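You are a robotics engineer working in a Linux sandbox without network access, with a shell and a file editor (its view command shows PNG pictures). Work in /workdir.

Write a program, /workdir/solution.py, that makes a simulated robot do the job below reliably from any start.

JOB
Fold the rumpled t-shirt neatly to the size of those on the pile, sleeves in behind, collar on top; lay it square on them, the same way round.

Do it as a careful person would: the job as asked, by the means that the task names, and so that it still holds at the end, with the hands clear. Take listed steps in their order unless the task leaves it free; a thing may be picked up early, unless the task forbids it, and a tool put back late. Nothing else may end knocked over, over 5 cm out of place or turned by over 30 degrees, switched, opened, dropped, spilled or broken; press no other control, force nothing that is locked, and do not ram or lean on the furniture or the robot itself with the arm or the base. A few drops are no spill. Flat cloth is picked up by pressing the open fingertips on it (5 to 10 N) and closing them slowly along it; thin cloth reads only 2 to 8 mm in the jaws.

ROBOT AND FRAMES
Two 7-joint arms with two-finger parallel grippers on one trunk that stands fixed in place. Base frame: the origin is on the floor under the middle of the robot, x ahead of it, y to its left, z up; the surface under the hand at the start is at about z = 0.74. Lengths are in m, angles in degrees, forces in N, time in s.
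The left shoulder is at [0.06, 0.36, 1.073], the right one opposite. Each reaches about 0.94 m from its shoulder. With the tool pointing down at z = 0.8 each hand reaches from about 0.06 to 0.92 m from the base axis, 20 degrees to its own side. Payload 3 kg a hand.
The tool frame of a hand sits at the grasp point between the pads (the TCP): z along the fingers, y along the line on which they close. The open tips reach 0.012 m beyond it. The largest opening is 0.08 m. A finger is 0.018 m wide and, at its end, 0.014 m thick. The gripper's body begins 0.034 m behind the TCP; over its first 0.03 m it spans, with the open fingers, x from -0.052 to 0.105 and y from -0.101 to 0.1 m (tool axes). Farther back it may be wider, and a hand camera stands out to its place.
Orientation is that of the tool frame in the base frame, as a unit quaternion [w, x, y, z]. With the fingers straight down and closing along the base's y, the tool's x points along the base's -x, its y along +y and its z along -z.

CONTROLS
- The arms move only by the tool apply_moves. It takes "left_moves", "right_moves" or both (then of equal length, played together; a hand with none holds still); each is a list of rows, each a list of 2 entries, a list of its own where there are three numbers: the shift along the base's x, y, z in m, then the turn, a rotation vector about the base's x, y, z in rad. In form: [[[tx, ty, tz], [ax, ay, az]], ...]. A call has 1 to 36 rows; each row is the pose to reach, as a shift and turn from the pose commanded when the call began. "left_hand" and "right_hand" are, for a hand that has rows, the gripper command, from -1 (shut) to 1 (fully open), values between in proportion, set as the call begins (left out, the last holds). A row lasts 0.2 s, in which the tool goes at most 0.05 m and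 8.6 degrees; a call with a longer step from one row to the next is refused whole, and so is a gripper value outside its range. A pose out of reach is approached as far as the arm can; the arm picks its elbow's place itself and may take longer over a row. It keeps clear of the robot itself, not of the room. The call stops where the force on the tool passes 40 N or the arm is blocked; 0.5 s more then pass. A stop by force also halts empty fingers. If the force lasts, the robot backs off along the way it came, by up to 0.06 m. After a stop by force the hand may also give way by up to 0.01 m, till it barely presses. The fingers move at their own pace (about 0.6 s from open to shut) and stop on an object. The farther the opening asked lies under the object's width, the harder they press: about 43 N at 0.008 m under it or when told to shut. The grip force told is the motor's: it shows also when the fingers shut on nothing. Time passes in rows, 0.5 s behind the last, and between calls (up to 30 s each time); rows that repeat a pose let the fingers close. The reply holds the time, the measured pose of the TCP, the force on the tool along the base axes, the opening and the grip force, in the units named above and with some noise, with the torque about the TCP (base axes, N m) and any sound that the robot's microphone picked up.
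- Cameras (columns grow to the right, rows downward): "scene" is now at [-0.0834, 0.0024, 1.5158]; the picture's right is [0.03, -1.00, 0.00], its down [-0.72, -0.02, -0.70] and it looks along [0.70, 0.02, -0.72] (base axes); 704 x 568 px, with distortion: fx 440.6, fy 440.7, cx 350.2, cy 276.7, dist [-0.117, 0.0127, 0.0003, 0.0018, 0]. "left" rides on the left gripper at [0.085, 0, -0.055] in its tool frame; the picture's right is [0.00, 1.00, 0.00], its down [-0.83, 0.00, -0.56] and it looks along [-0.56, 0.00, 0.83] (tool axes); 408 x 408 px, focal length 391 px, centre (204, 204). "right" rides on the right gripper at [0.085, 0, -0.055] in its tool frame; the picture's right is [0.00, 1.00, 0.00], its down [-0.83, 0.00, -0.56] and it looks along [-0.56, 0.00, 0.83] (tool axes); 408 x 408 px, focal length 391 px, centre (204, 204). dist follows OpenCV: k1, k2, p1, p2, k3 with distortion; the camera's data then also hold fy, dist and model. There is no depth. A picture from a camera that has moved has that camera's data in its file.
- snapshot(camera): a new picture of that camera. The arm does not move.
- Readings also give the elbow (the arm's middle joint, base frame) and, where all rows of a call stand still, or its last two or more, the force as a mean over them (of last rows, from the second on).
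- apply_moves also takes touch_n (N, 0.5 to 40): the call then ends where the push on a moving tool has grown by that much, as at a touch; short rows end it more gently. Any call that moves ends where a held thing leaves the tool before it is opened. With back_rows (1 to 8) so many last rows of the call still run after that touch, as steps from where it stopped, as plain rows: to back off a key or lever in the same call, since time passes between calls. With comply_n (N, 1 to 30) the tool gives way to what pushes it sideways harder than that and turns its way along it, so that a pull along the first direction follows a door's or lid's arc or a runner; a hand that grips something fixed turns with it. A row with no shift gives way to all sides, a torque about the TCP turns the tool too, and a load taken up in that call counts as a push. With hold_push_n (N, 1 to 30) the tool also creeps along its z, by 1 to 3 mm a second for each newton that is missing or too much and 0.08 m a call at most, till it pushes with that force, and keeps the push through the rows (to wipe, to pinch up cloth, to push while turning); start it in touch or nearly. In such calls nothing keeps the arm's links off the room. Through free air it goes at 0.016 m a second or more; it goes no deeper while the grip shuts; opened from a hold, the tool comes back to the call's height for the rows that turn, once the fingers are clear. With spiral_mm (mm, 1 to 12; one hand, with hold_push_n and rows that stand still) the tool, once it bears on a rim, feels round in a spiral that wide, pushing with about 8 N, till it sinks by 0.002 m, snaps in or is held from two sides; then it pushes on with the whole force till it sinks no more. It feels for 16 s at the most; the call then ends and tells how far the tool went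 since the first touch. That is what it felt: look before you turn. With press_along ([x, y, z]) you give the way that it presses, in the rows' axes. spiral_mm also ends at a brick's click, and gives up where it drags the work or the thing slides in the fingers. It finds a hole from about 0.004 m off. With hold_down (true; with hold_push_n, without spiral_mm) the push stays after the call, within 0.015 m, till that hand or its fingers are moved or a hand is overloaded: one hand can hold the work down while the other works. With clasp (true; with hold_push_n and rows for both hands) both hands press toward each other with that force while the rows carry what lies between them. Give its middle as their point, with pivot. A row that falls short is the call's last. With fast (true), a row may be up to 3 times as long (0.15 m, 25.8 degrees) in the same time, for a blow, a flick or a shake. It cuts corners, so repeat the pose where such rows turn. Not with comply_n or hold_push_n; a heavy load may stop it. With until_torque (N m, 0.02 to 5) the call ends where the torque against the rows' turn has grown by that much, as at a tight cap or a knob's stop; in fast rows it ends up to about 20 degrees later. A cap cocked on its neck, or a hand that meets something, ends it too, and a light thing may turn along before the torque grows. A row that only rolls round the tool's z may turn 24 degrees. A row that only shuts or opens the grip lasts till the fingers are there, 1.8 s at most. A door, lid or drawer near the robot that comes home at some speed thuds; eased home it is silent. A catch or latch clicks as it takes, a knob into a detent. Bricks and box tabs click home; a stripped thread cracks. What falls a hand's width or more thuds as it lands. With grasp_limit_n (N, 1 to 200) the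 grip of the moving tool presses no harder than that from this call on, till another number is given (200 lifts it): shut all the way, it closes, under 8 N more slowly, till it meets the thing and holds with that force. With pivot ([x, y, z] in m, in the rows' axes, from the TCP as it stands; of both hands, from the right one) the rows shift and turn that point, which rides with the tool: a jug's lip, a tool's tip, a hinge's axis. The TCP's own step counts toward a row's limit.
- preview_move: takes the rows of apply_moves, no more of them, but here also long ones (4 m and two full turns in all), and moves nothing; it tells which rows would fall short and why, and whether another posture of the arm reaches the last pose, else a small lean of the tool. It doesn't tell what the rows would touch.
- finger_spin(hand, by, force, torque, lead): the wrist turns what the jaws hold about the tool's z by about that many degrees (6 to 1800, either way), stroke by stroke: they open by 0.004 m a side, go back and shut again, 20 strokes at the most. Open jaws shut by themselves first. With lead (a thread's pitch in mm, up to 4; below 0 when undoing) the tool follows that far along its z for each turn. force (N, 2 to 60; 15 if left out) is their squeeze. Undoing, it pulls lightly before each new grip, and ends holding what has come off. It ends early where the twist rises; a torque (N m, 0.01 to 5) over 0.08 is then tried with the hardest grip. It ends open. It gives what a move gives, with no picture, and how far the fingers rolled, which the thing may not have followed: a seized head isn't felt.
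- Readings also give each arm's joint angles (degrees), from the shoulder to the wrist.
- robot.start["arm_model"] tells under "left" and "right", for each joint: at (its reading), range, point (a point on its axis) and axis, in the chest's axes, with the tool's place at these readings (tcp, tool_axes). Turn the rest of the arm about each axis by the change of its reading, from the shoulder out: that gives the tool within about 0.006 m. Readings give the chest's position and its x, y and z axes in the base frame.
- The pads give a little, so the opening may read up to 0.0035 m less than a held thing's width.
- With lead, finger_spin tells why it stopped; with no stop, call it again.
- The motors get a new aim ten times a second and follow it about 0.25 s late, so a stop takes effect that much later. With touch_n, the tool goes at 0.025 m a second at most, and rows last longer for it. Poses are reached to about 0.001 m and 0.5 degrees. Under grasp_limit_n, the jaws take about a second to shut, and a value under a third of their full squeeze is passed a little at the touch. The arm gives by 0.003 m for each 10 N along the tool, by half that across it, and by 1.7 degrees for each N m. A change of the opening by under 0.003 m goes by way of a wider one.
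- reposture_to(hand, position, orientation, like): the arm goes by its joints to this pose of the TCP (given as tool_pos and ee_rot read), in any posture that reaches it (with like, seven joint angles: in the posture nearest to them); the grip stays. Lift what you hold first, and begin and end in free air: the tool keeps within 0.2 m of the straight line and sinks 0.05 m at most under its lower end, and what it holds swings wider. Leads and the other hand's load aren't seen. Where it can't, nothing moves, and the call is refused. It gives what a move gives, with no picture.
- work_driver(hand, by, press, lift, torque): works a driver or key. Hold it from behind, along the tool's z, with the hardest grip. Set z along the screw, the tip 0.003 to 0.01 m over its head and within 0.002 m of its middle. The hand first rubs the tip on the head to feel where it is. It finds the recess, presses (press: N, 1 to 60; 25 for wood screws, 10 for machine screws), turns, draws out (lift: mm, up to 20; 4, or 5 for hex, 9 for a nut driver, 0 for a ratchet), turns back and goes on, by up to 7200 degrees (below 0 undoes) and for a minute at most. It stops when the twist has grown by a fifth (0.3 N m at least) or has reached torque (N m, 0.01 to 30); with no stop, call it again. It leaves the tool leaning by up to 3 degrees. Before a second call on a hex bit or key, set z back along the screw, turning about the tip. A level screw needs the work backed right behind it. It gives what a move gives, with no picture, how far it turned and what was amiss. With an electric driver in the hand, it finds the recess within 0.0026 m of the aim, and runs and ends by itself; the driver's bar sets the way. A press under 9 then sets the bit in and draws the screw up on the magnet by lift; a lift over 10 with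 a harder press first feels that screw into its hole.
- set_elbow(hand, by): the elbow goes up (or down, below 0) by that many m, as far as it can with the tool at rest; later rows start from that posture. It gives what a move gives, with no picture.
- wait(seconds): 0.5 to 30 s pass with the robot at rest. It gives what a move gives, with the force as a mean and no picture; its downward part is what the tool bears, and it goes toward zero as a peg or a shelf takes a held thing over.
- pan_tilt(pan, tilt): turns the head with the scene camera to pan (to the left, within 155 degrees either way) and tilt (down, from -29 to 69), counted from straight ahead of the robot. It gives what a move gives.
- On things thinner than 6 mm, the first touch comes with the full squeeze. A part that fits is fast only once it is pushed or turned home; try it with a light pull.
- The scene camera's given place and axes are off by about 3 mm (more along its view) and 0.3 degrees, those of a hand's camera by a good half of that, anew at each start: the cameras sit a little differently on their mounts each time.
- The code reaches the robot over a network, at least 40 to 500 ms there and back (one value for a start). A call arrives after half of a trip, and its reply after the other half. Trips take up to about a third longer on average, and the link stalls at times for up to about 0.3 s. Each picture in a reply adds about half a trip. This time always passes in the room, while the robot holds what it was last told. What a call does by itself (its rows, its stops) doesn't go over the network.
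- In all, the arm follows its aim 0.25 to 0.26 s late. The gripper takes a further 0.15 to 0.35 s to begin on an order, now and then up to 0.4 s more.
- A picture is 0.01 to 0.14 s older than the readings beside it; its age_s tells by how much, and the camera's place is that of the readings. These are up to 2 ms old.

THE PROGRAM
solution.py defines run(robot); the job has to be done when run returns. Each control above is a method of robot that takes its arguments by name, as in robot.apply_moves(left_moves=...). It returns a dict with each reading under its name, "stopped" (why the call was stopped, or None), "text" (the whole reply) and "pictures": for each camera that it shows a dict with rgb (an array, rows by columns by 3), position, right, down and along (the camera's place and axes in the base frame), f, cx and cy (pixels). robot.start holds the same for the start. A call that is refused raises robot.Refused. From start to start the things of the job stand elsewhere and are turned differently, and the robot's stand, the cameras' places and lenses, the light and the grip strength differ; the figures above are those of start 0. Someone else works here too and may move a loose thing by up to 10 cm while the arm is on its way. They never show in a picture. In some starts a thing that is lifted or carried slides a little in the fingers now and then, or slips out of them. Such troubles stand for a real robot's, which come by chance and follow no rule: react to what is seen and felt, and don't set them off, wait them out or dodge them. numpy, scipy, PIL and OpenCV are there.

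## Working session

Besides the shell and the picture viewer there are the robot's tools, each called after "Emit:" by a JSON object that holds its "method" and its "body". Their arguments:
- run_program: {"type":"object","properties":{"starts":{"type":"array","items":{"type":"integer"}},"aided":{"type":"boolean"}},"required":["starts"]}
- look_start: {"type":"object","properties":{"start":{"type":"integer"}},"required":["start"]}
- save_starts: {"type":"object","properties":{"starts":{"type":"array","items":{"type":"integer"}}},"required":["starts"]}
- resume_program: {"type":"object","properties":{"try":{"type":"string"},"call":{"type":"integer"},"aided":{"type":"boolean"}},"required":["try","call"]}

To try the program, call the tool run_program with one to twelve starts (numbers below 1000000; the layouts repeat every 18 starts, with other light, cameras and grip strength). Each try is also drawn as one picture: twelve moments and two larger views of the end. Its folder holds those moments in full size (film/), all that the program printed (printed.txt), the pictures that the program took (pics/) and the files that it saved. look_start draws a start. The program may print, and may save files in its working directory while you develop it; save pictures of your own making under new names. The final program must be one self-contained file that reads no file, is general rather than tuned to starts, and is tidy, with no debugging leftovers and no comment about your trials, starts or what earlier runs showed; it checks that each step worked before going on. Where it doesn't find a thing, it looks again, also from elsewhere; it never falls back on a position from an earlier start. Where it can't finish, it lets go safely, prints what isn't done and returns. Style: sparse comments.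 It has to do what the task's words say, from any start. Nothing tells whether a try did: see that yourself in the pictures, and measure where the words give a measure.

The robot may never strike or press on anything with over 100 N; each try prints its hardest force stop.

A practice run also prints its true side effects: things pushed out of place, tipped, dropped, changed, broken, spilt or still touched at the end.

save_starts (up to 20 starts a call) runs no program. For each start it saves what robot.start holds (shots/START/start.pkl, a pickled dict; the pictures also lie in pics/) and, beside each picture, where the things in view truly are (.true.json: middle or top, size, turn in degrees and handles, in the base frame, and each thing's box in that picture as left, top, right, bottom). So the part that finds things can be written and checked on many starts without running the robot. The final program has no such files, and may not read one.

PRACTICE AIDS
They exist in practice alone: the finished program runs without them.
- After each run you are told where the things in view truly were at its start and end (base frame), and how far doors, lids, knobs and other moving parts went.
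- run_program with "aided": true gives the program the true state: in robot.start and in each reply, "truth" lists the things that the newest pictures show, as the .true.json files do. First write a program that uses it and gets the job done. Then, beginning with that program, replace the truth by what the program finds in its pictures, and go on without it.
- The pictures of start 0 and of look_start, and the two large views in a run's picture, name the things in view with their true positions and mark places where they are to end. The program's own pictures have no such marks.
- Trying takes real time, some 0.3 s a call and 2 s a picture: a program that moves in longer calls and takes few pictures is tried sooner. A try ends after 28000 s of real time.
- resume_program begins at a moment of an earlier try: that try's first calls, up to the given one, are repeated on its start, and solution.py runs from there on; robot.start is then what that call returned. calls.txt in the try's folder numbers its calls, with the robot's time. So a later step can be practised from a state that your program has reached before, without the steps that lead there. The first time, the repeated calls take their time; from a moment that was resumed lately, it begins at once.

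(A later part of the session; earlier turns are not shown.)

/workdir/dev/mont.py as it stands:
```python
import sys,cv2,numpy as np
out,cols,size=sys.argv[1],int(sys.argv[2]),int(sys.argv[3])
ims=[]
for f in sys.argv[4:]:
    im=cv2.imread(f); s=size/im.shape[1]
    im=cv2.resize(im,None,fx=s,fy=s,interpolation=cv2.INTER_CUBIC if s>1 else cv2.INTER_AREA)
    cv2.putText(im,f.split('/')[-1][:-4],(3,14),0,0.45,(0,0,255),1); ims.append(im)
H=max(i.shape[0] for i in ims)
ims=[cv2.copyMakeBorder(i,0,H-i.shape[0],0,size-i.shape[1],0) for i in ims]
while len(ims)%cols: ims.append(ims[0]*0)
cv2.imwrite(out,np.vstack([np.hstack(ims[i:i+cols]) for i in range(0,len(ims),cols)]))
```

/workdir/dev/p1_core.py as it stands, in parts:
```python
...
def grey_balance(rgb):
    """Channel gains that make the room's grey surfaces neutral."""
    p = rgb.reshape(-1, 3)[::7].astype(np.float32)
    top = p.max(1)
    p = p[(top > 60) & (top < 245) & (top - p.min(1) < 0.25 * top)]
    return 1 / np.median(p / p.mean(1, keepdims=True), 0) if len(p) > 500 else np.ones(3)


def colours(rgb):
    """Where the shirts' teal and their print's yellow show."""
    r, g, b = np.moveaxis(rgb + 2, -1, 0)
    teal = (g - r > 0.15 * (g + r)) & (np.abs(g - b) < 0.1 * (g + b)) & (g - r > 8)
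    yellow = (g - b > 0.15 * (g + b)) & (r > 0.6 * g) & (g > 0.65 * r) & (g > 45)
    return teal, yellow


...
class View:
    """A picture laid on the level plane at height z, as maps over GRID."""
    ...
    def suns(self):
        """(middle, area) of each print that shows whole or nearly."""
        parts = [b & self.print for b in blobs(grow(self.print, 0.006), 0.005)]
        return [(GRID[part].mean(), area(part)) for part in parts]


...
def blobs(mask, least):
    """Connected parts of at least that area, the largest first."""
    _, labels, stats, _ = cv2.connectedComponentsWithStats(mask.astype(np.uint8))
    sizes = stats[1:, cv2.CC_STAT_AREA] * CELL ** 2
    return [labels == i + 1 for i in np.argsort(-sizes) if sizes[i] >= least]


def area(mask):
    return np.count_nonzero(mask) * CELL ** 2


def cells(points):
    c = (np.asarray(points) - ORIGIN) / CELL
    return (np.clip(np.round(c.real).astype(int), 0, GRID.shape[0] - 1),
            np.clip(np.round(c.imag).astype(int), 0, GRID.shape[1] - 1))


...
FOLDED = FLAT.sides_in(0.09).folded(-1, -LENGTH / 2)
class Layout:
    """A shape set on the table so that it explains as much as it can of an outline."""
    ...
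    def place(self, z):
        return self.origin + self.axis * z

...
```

View /workdir/pics/a.png

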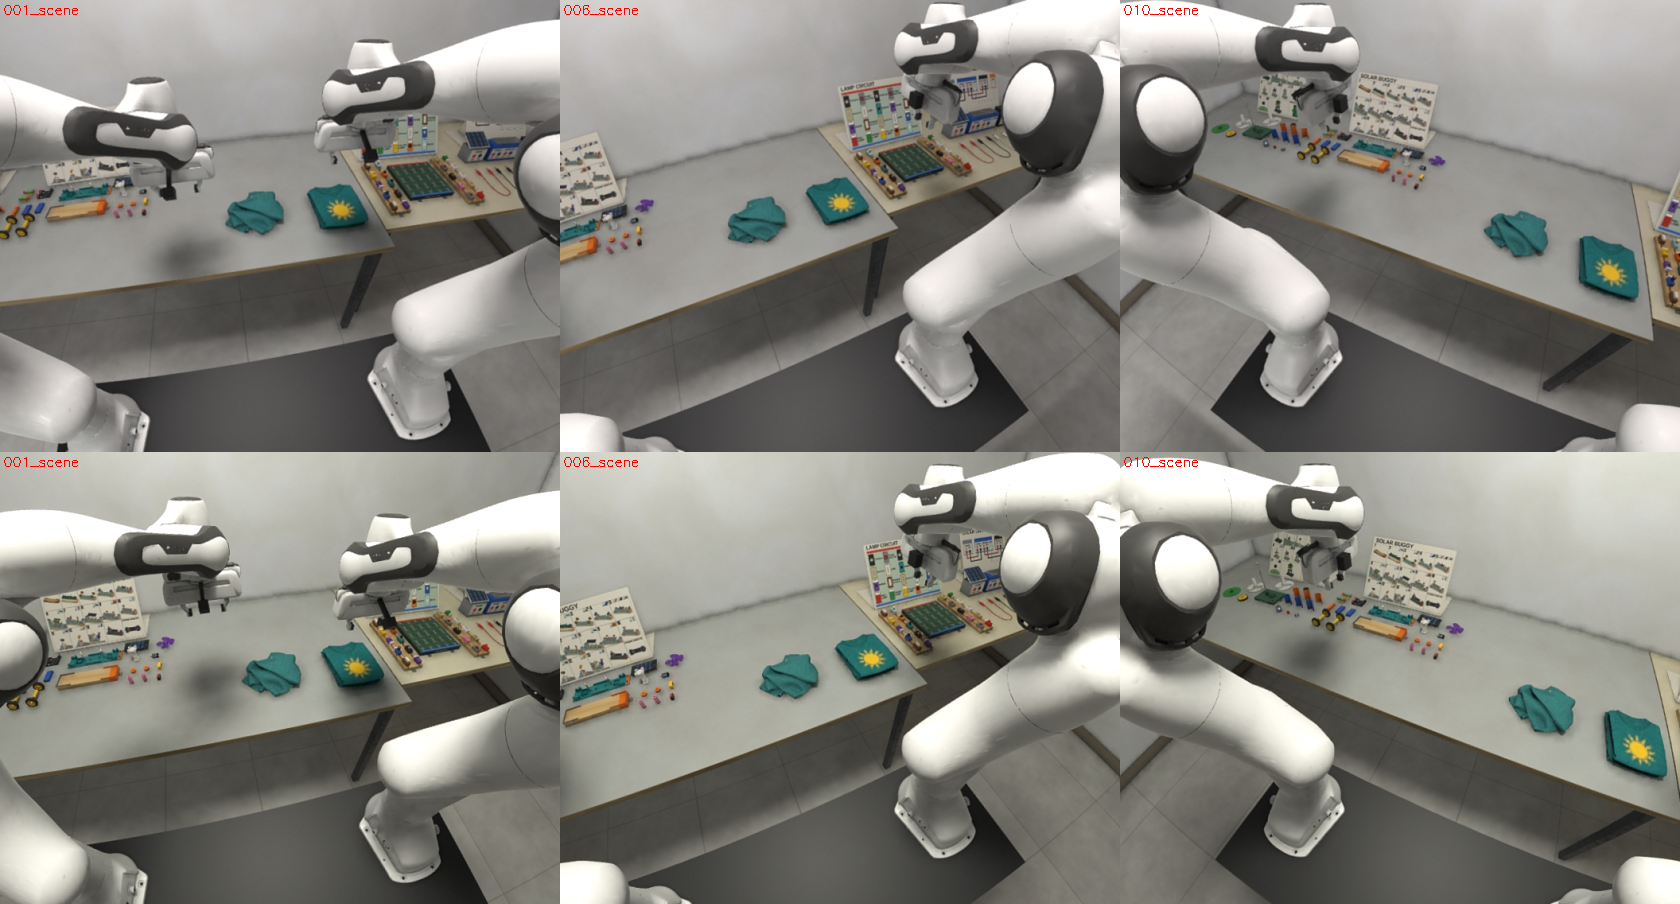

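```bash
cd /workdir; cat dev/util.py | head -40; cat > /tmp/t1.py <<'E'
import sys,json,glob,numpy as np,cv2
sys.path.insert(0,'/workdir'); import solution as S
def load(f):
    c=json.load(open(f[:-4]+'.json')); c={k:(np.array(v) if isinstance(v,list) else v) for k,v in c.items()}
    rgb=cv2.imread(f)[:,:,::-1]; c['rgb']=cv2.GaussianBlur((rgb*S.grey_balance(rgb)).astype(np.float32),(0,0),0.6); c['usable']=np.ones(rgb.shape[:2],np.uint8); return c
if __name__=='__main__':
  ims=[]
  for f in sys.argv[1:]:
    v=S.View(load(f),S.TABLE_Z+0.03)
    for sun,a in v.suns():
        for blob in S.blobs(v.cloth,0.02):
            if blob[S.cells(sun)]:
                L=[S.Layout(blob&(np.abs(S.GRID-sun)<0.22),S.FOLDED,1j**k) for k in range(4)]
                print(f[-30:],np.round(sun,3),round(a,4),[(round(l.score,2),round(abs(l.place(S.CHEST)-sun),3),round(l.match,2)) for l in L])
                i,j=S.cells(sun); im=v.rgb[:,:,::-1].clip(0,255).astype(np.uint8).copy(); im[S.cells(L[0].line.points)]=(0,0,255); im[S.cells(L[0].place(S.FOLDED.line.points))]=255
                ims.append(im[i-70:i+120,max(j-95,0):max(j-95,0)+190][::-1,::-1])
  cv2.imwrite('/tmp/m.png',cv2.resize(np.hstack(ims[:6]),None,fx=1.5,fy=1.5))
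E
python3 /tmp/t1.py runs/016_start2[79]/pics/0{01,06,10}_scene.png shots/*/pics/000_scene.png
```

```text
import json,cv2,numpy as np
def load(p):
    p=p[:-4] if p.endswith('.png') else p
    c=json.load(open(p+'.json')); c={k:(np.array(v) if isinstance(v,list) else v) for k,v in c.items()}
    c['rgb']=cv2.imread(p+'.png')[:,:,::-1].copy(); return c
def K(c): return np.array([[c['f'],0,c['cx']],[0,c.get('fy',c['f']),c['cy']],[0,0,1.]])
def ray(c,uv):
    n=cv2.undistortPoints(np.array(uv,float).reshape(-1,1,2),K(c),np.array(c.get('dist',[0.]*5),float)).reshape(-1,2)
    d=n[:,:1]*c['right']+n[:,1:]*c['down']+c['along']; return d/np.linalg.norm(d,axis=1,keepdims=True)
def onz(c,uv,z):
    d=ray(c,uv); return c['position']+d*((z-c['position'][2])/d[:,2])[:,None]
def tri(obs):
    A=np.zeros((3,3));b=np.zeros(3)
    for c,uv in obs:
        d=ray(c,uv)[0];M=np.eye(3)-np.outer(d,d);A+=M;b+=M@c['position']
    return np.linalg.solve(A,b)
def proj(c,P):
    P=np.asarray(P,float)-c['position']; z=P@c['along']; x=P@c['right']/z; y=P@c['down']/z
    k1,k2,p1,p2,k3=c.get('dist',[0]*5); r=x*x+y*y; s=1+k1*r+k2*r*r+k3*r**3
    return np.stack([c['f']*(x*s+2*p1*x*y+p2*(r+2*x*x))+c['cx'],c.get('fy',c['f'])*(y*s+p1*(r+2*y*y)+2*p2*x*y)+c['cy']],-1)
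def top(c,x0=0.2,x1=1.1,y0=-0.55,y1=0.55,res=0.0015,z=0.745,grid=True):
    xs=np.arange(x1,x0,-res);ys=np.arange(y1,y0,-res)
    X,Y=np.meshgrid(xs,ys,indexing='ij');uv=proj(c,np.stack([X,Y,np.full_like(X,z)],-1)).astype(np.float32)
    im=cv2.remap(c['rgb'],uv[...,0],uv[...,1],cv2.INTER_CUBIC)[:,:,::-1].copy()
    if grid:
        for x in np.arange(np.ceil(x0*10)/10,x1,0.1):
            for y in np.arange(np.ceil(y0*10)/10,y1,0.1):
                cv2.drawMarker(im,(int((y1-y)/res),int((x1-x)/res)),(0,0,255),cv2.MARKER_CROSS,5)
            cv2.putText(im,f'{x:.1f}',(0,int((x1-x)/res)+4),0,0.4,(0,0,255))
        for y in np.arange(np.ceil(y0*10)/10,y1,0.1): cv2.putText(im,f'{y:.1f}',(int((y1-y)/res)-10,10),0,0.4,(0,0,255))
    return im
def front(c,x,y0,y1,z0,z1,res=0.0008):
    zs=np.arange(z1,z0,-res);ys=np.arange(y1,y0,-res)
    Z,Y=np.meshgrid(zs,ys,indexing='ij');uv=proj(c,np.stack([np.full_like(Z,x),Y,Z],-1)).astype(np.float32)
    im=cv2.remap(c['rgb'],uv[...,0],uv[...,1],cv2.INTER_CUBIC)[:,:,::-1].copy()
    for z in np.arange(np.ceil(z0*10)/10,z1,0.1):
        for y in np.arange(np.ceil(y0*10)/10,y1,0.1): cv2.drawMarker(im,(int((y1-y)/res),int((z1-z)/res)),(0,0,255),cv2.MARKER_CROSS,5)
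    return im
def gam(im,g=0.7): return (255*(im/255.)**g).astype(np.uint8)
016_start27/pics/010_scene.png (0.635-0.377j) 0.0059 [(np.float64(0.6), np.float64(0.011), np.float64(0.9)), (np.float64(0.22), np.float64(0.017), np.float64(0.74)), (np.float64(0.57), np.float64(0.057), np.float64(0.91)), (np.float64(0.24), np.float64(0.031), np.float64(0.74))]
016_start29/pics/010_scene.png (0.572-0.484j) 0.0059 [(np.float64(0.59), np.float64(0.011), np.float64(0.9)), (np.float64(0.25), np.float64(0.02), np.float64(0.77)), (np.float64(0.54), np.float64(0.058), np.float64(0.9)), (np.float64(0.27), np.float64(0.037), np.float64(0.78))]
shots/0/pics/000_scene.png (0.579-0.327j) 0.0059 [(np.float64(0.62), np.float64(0.009), np.float64(0.92)), (np.float64(0.22), np.float64(0.018), np.float64(0.75)), (np.float64(0.58), np.float64(0.058), np.float64(0.92)), (np.float64(0.23), np.float64(0.029), np.float64(0.74))]
shots/1/pics/000_scene.png (0.481-0.332j) 0.006 [(np.float64(0.63), np.float64(0.007), np.float64(0.92)), (np.float64(0.23), np.float64(0.02), np.float64(0.74)), (np.float64(0.59), np.float64(0.06), np.float64(0.92)), (np.float64(0.24), np.float64(0.03), np.float64(0.75))]
shots/10/pics/000_scene.png (0.433-0.328j) 0.0061 [(np.float64(0.63), np.float64(0.006), np.float64(0.92)), (np.float64(0.24), np.float64(0.021), np.float64(0.75)), (np.float64(0.58), np.float64(0.061), np.float64(0.92)), (np.float64(0.25), np.float64(0.031), np.float64(0.75))]
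shots/11/pics/000_scene.png (0.578-0.483j) 0.0059 [(np.float64(0.58), np.float64(0.01), np.float64(0.9)), (np.float64(0.24), np.float64(0.048), np.float64(0.76)), (np.float64(0.55), np.float64(0.058), np.float64(0.9)), (np.float64(0.25), np.float64(0.035), np.float64(0.75))]
shots/12/pics/000_scene.png (0.525-0.33j) 0.006 [(np.float64(0.63), np.float64(0.008), np.float64(0.93)), (np.float64(0.23), np.float64(0.019), np.float64(0.75)), (np.float64(0.6), np.float64(0.059), np.float64(0.93)), (np.float64(0.24), np.float64(0.03), np.float64(0.75))]
shots/13/pics/000_scene.png (0.474-0.379j) 0.0059 [(np.float64(0.63), np.float64(0.007), np.float64(0.92)), (np.float64(0.23), np.float64(0.021), np.float64(0.76)), (np.float64(0.58), np.float64(0.06), np.float64(0.93)), (np.float64(0.25), np.float64(0.032), np.float64(0.76))]
shots/14/pics/000_scene.png (0.481-0.277j) 0.006 [(np.float64(0.65), np.float64(0.006), np.float64(0.93)), (np.float64(0.23), np.float64(0.02), np.float64(0.75)), (np.float64(0.59), np.float64(0.061), np.float64(0.93)), (np.float64(0.25), np.float64(0.028), np.float64(0.75))]
shots/15/pics/000_scene.png (0.582-0.278j) 0.006 [(np.float64(0.62), np.float64(0.008), np.float64(0.92)), (np.float64(0.21), np.float64(0.018), np.float64(0.74)), (np.float64(0.6), np.float64(0.057), np.float64(0.93)), (np.float64(0.22), np.float64(0.028), np.float64(0.73))]
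shots/16/pics/000_scene.png (0.525-0.231j) 0.0058 [(np.float64(0.64), np.float64(0.007), np.float64(0.94)), (np.float64(0.22), np.float64(0.018), np.float64(0.74)), (np.float64(0.6), np.float64(0.059), np.float64(0.94)), (np.float64(0.23), np.float64(0.026), np.float64(0.74))]
shots/17/pics/000_scene.png (0.53-0.022j) 0.0059 [(np.float64(0.64), np.float64(0.005), np.float64(0.94)), (np.float64(0.22), np.float64(0.017), np.float64(0.72)), (np.float64(0.6), np.float64(0.06), np.float64(0.95)), (np.float64(0.22), np.float64(0.021), np.float64(0.72))]
shots/2/pics/000_scene.png (0.569-0.275j) 0.006 [(np.float64(0.63), np.float64(0.008), np.float64(0.93)), (np.float64(0.21), np.float64(0.045), np.float64(0.75)), (np.float64(0.59), np.float64(0.057), np.float64(0.93)), (np.float64(0.23), np.float64(0.027), np.float64(0.74))]
shots/3/pics/000_scene.png (0.528-0.229j) 0.006 [(np.float64(0.63), np.float64(0.006), np.float64(0.92)), (np.float64(0.23), np.float64(0.02), np.float64(0.74)), (np.float64(0.59), np.float64(0.059), np.float64(0.93)), (np.float64(0.24), np.float64(0.027), np.float64(0.74))]
shots/4/pics/000_scene.png (0.521-0.279j) 0.0058 [(np.float64(0.64), np.float64(0.007), np.float64(0.94)), (np.float64(0.22), np.float64(0.018), np.float64(0.74)), (np.float64(0.6), np.float64(0.059), np.float64(0.94)), (np.float64(0.23), np.float64(0.027), np.float64(0.74))]
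shots/5/pics/000_scene.png (0.622-0.27j) 0.0059 [(np.float64(0.62), np.float64(0.01), np.float64(0.93)), (np.float64(0.21), np.float64(0.014), np.float64(0.72)), (np.float64(0.61), np.float64(0.057), np.float64(0.94)), (np.float64(0.21), np.float64(0.025), np.float64(0.72))]
shots/6/pics/000_scene.png (0.431-0.34j) 0.0061 [(np.float64(0.62), np.float64(0.007), np.float64(0.91)), (np.float64(0.24), np.float64(0.022), np.float64(0.76)), (np.float64(0.56), np.float64(0.061), np.float64(0.91)), (np.float64(0.26), np.float64(0.033), np.float64(0.75))]
shots/7/pics/000_scene.png (0.576-0.28j) 0.0059 [(np.float64(0.62), np.float64(0.008), np.float64(0.93)), (np.float64(0.22), np.float64(0.019), np.float64(0.74)), (np.float64(0.59), np.float64(0.058), np.float64(0.93)), (np.float64(0.23), np.float64(0.027), np.float64(0.74))]
shots/8/pics/000_scene.png (0.471-0.424j) 0.0058 [(np.float64(0.6), np.float64(0.008), np.float64(0.92)), (np.float64(0.22), np.float64(0.044), np.float64(0.77)), (np.float64(0.57), np.float64(0.059), np.float64(0.92)), (np.float64(0.23), np.float64(0.051), np.float64(0.77))]
shots/9/pics/000_scene.png (0.624-0.38j) 0.0058 [(np.float64(0.61), np.float64(0.01), np.float64(0.92)), (np.float64(0.21), np.float64(0.017), np.float64(0.74)), (np.float64(0.59), np.float64(0.057), np.float64(0.92)), (np.float64(0.22), np.float64(0.03), np.float64(0.74))]
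```

View /tmp/m.png

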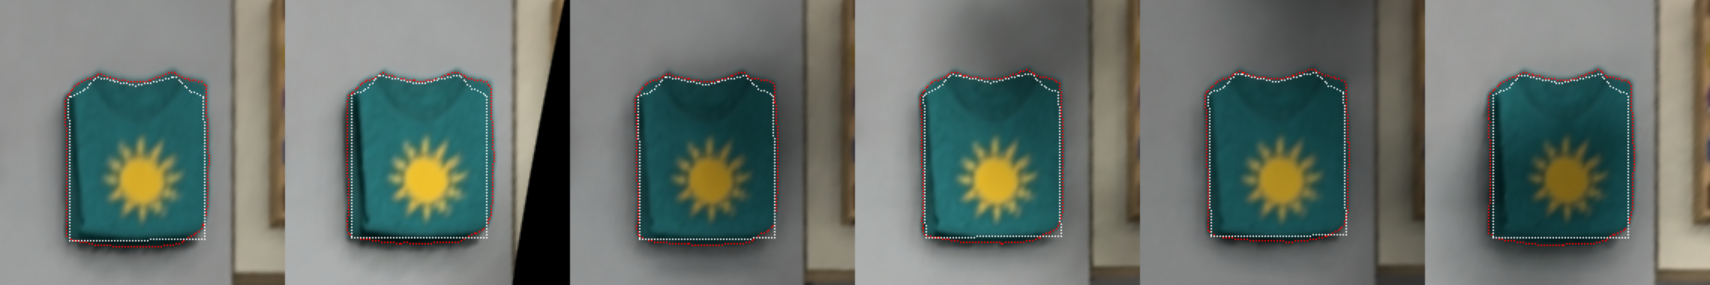

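```bash
cd /workdir; cat > /tmp/t2.py <<'E'
import sys; sys.path.insert(0,'/tmp')
from t1 import *
ims=[]
for f in sys.argv[1:]:
    c=load(f); print({k:np.round(v,3) for k,v in c.items() if k in('position','along','dist')})
    v=S.View(c,S.TABLE_Z+0.03); t,y=S.colours(v.rgb)
    print(v.suns(),S.area(v.print),[S.area(b) for b in S.blobs(v.cloth,0.01)])
    im=v.rgb[:,:,::-1].clip(0,255).astype(np.uint8).copy(); m=im.copy(); m[v.cloth]=(255,0,0); m[y]=(0,0,255); m[v.print]=(0,255,0)
    ims.append(np.vstack([im[100:420,50:550][::-1,::-1],m[100:420,50:550][::-1,::-1]]))
cv2.imwrite('/tmp/m.png',np.hstack(ims))
E
python3 /tmp/t2.py runs/016_start27/pics/0{01,06}_scene.png runs/016_start29/pics/001_scene.png
```

```text
{'position': array([-0.085, -0.015,  1.516]), 'along': array([ 0.685, -0.126, -0.717]), 'dist': array([-0.117,  0.013,  0.   ,  0.002,  0.   ])}
[] 0.0 [np.float64(0.041572), np.float64(0.033132), np.float64(0.013399999999999999)]
{'position': array([-0.091, -0.034,  1.516]), 'along': array([ 0.629, -0.293, -0.72 ]), 'dist': array([-0.117,  0.013,  0.   ,  0.002,  0.   ])}
[] 0.0 [np.float64(0.041367999999999995), np.float64(0.033144)]
{'position': array([-0.086, -0.019,  1.516]), 'along': array([ 0.678, -0.166, -0.716]), 'dist': array([-0.117,  0.013,  0.   ,  0.002,  0.   ])}
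[] 0.0 [np.float64(0.041328), np.float64(0.032271999999999995), np.float64(0.013127999999999999)]
```

View /tmp/m.png

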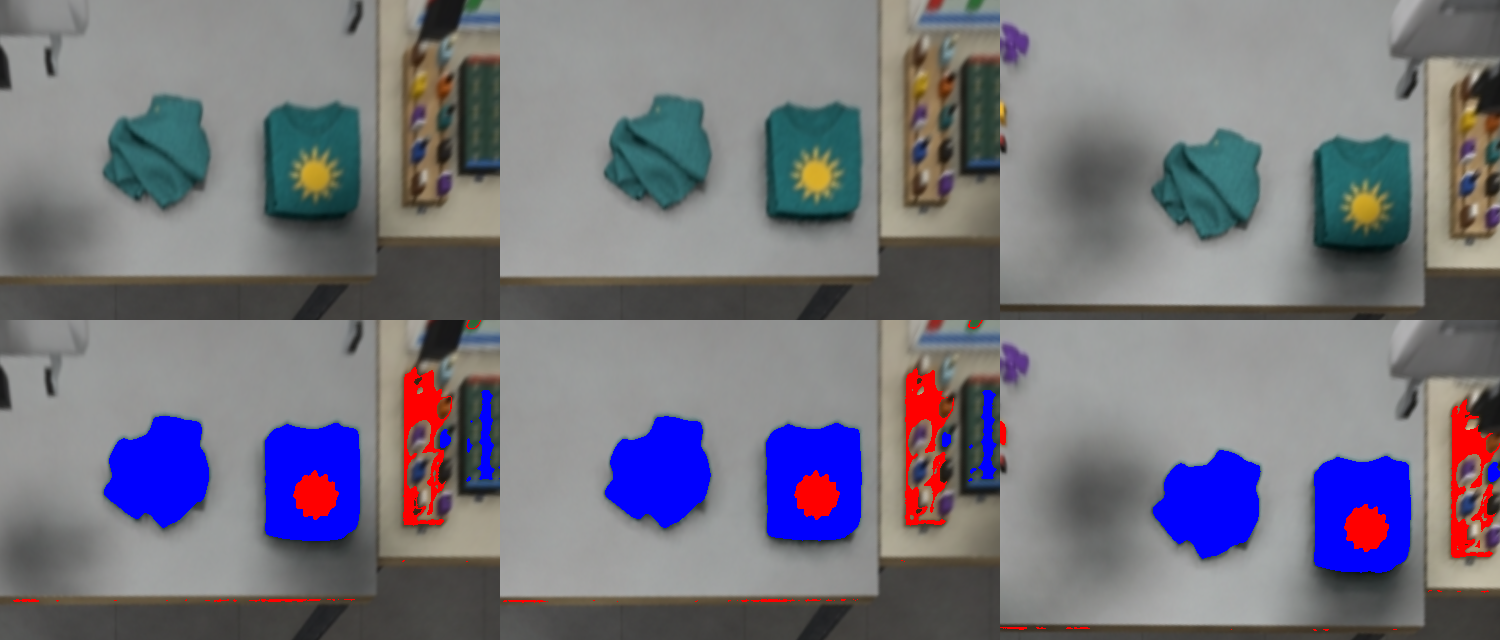

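```bash
cd /workdir; for s in 19 20 21 23 25 26 29 33 27 34; do echo "$s: $(grep -h '^pick [tc]' runs/016_start$s/log.txt | grep -v cinset | tr '\n' ' ') $(grep -h '^hang ' runs/016_start$s/log.txt | cut -c5- | tr '\n' '|')"; done; python3 dev/mont.py pics/a.png 8 240 $(for s in 19 20 21 23 25 26 29 33; do ls runs/016_start$s/d*_survey.png | tail -1; done) $(for s in 19 20 21 23 25 26 29 33; do ls runs/016_start$s/d*_hang_scene.png | tail -1; done) $(for t in fold1 fold2 fold3; do for s in 19 20 21 23 25 26 29 33; do ls runs/016_start$s/d*_$t.png | tail -1; done; done)
```

```text
19: pick taut 0.025 pick csweep 0.035   0.56 0.416 False| 0.308 0.309 True| 0.299 0.3 True| 0.386 0.388 True|
20: pick taut 0.025 pick csweep 0.035   0.56 0.397 False| 0.296 0.295 True| 0.398 0.398 True|
21: pick taut 0.012 pick csweep 0.035   0.56 0.476 False| 0.315 0.313 True| 0.318 0.318 True| 0.367 0.366 True|
23: pick taut 0.012 pick csweep 0.035   0.56 0.432 False| 0.318 0.315 True| 0.382 0.383 True|
25: pick taut 0.025 pick csweep 0.015   0.56 0.364 False| 0.275 0.274 True| 0.381 0.381 True|
26: pick taut 0.012 pick csweep 0.015   0.56 0.422 False| 0.31 0.31 True| 0.367 0.367 True|
29: pick taut 0.012 pick csweep 0.035   0.56 0.347 False| 0.296 0.295 True| 0.277 0.276 True| 0.317 0.318 True| 0.287 0.286 True| 0.372 0.372 True|
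33: pick taut 0.012 pick csweep 0.035   0.56 0.432 False| 0.306 0.308 True| 0.369 0.368 True|
27: pick taut 0.012 pick csweep 0.015   0.56 0.445 False| 0.298 0.298 True| 0.314 0.313 True| 0.327 0.327 True| 0.318 0.319 True| 0.367 0.366 True| 0.56 0.462 False|
34: pick taut 0.012 pick csweep 0.015   0.56 0.449 False| 0.313 0.312 True| 0.31 0.311 True| 0.318 0.318 True| 0.315 0.315 True| 0.378 0.378 True| 0.267 0.267 True|
```

View /workdir/pics/a.png

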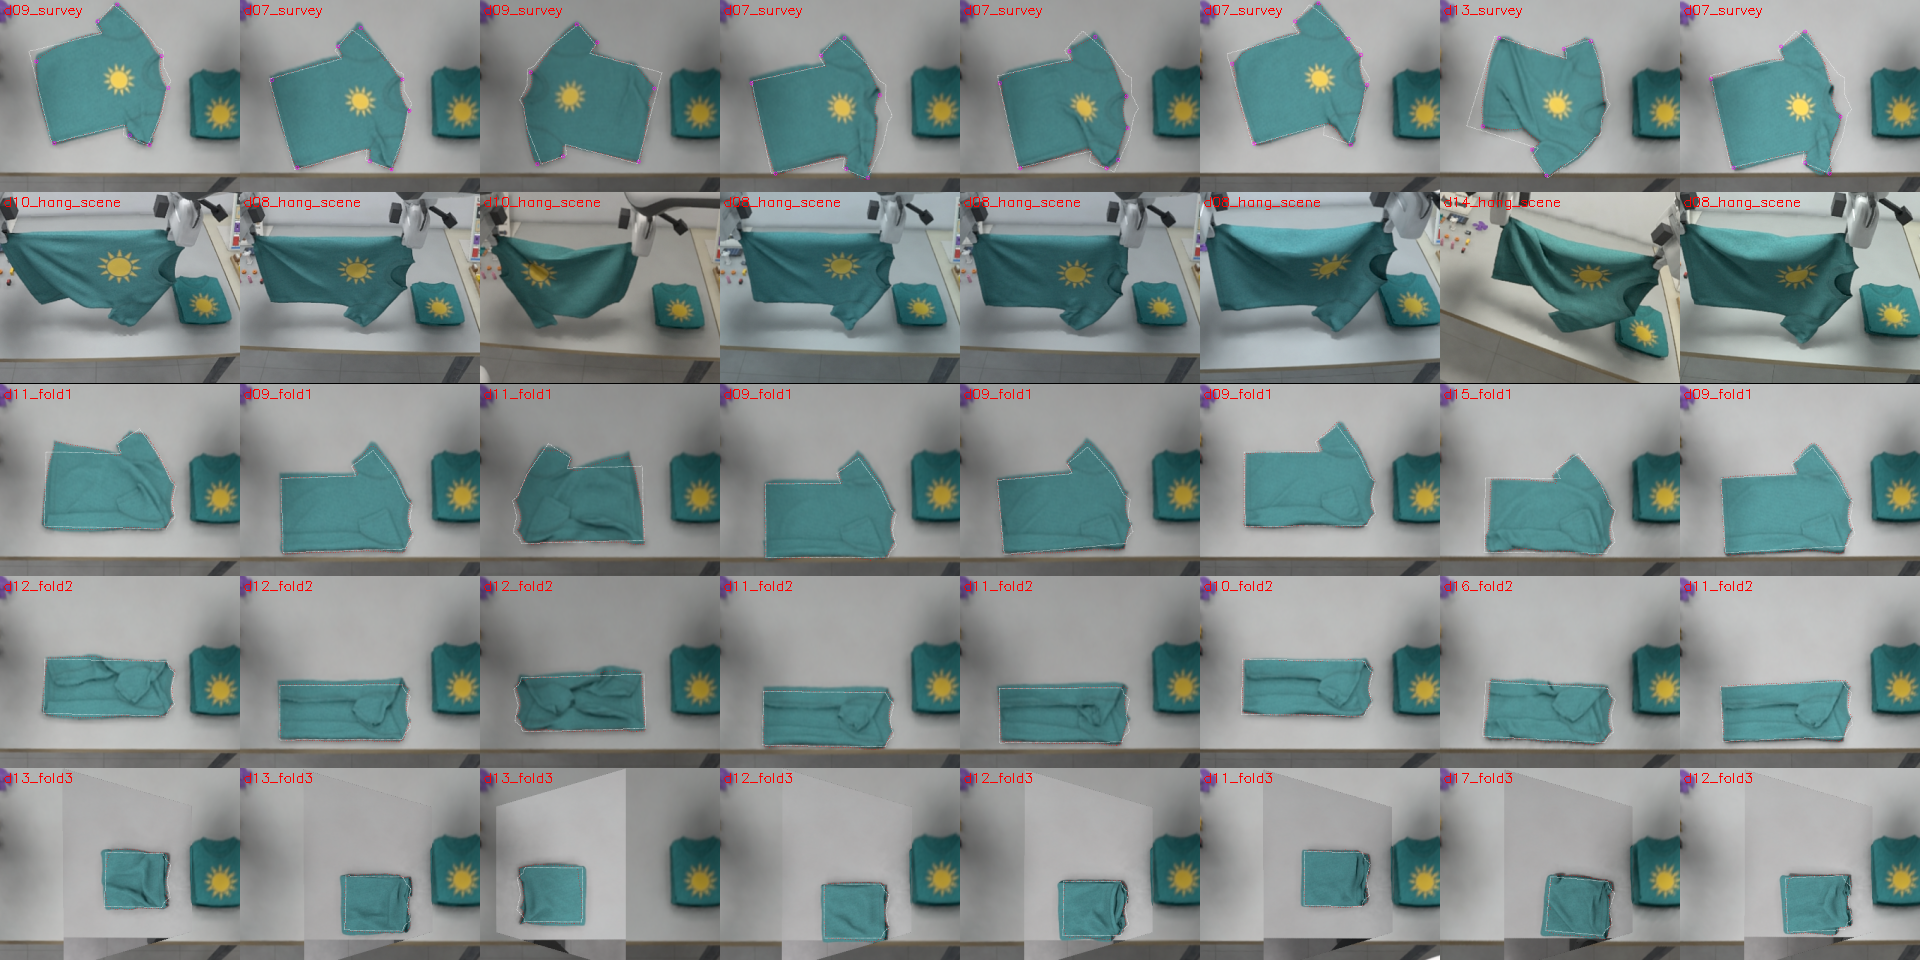

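```bash
cd /workdir; python3 - <<'E'
import sys; sys.path.insert(0,'dev'); import util,cv2,numpy as np
c=util.load('runs/016_start29/pics/006_scene'); cv2.imwrite('/tmp/m.png',np.hstack([util.top(c,0.3,1.3,-1.0,0.0,0.0015),cv2.resize(c['rgb'][40:300,320:580,::-1],(667,667),interpolation=cv2.INTER_CUBIC)]))
E
sed -n 80,140p dev/mock.py
```

```text
            n=len(rows)
        s.t+=0.2*n+0.6
        return s.reply(push=6 if 'hold_push_n' in k else 0)
    def release(s,rel):
        now={h:S.flat(s.pos[h]) for h in rel}; old=s.held; s.held={}
        if s.top>1.0 and len(rel)==2:
            if s.first:
                org,axis,d=s.full; s.cloth=S.paint(org+axis*S.FLAT.points); s.up=sun(org+axis*S.CHEST); s.down=s.up&False
                if d: s.up,s.down=s.down,s.up
                s.first=False
            a,b=old['left'],old['right']; c,d=(now['left']+now['right'])/2,S.unit(now['left']-now['right']); m,u=(a+b)/2,S.unit(a-b)
            D=1 if c.real>s.xtop else -1
            flip=(S.dot(G[s.cloth].mean()-m,-1j*u)>0)==(D>0)
            f=lambda z:m+u*(np.conj((z-c)/d) if flip else (z-c)/d)
            s.cloth,s.up,s.down=(warp(x,f) for x in ((s.cloth,s.down,s.up) if flip else (s.cloth,s.up,s.down)))
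            s.fold(c+0.003*(-1j*d*D),1j*d*D)
        elif s.top>1.0:
            h,=rel; m=old[h]; u=S.unit(G[s.cloth].mean()-m); c=now[h]-0.012
            if S.area(s.up)>0.002: f=lambda z:m+u*(z-c)
            else: f=lambda z:m+u*np.conj(z-c); s.up,s.down=s.down,s.up
            s.cloth,s.up=warp(s.cloth,f),warp(s.up,f); s.onpile=abs(c-s.pile)<0.2
        else:
            a,b=np.mean(list(old.values())),np.mean(list(now.values())); i=S.unit(b-a); s.fold((a+b)/2+(0.024 if abs(i.real)>0.7 else 0.009)*i,i)
for k in map(int,sys.argv[2:]):
    d=f'/tmp/mock/{k}'; shutil.rmtree(d,ignore_errors=True); os.makedirs(d); os.chdir(d); S._count[:]=[0,0]; S._picks.clear()
    m=Mock(k,int(sys.argv[1])); S.Job.hanging=lambda j:m.hanging()
    try: S.run(m)
    except Exception: traceback.print_exc()
    print(k,' | '.join(l.strip()[:110] for l in open('log.txt') if l.split()[0] in('STEP','TROUBLE','FINAL','preview','lay_toward')))
```

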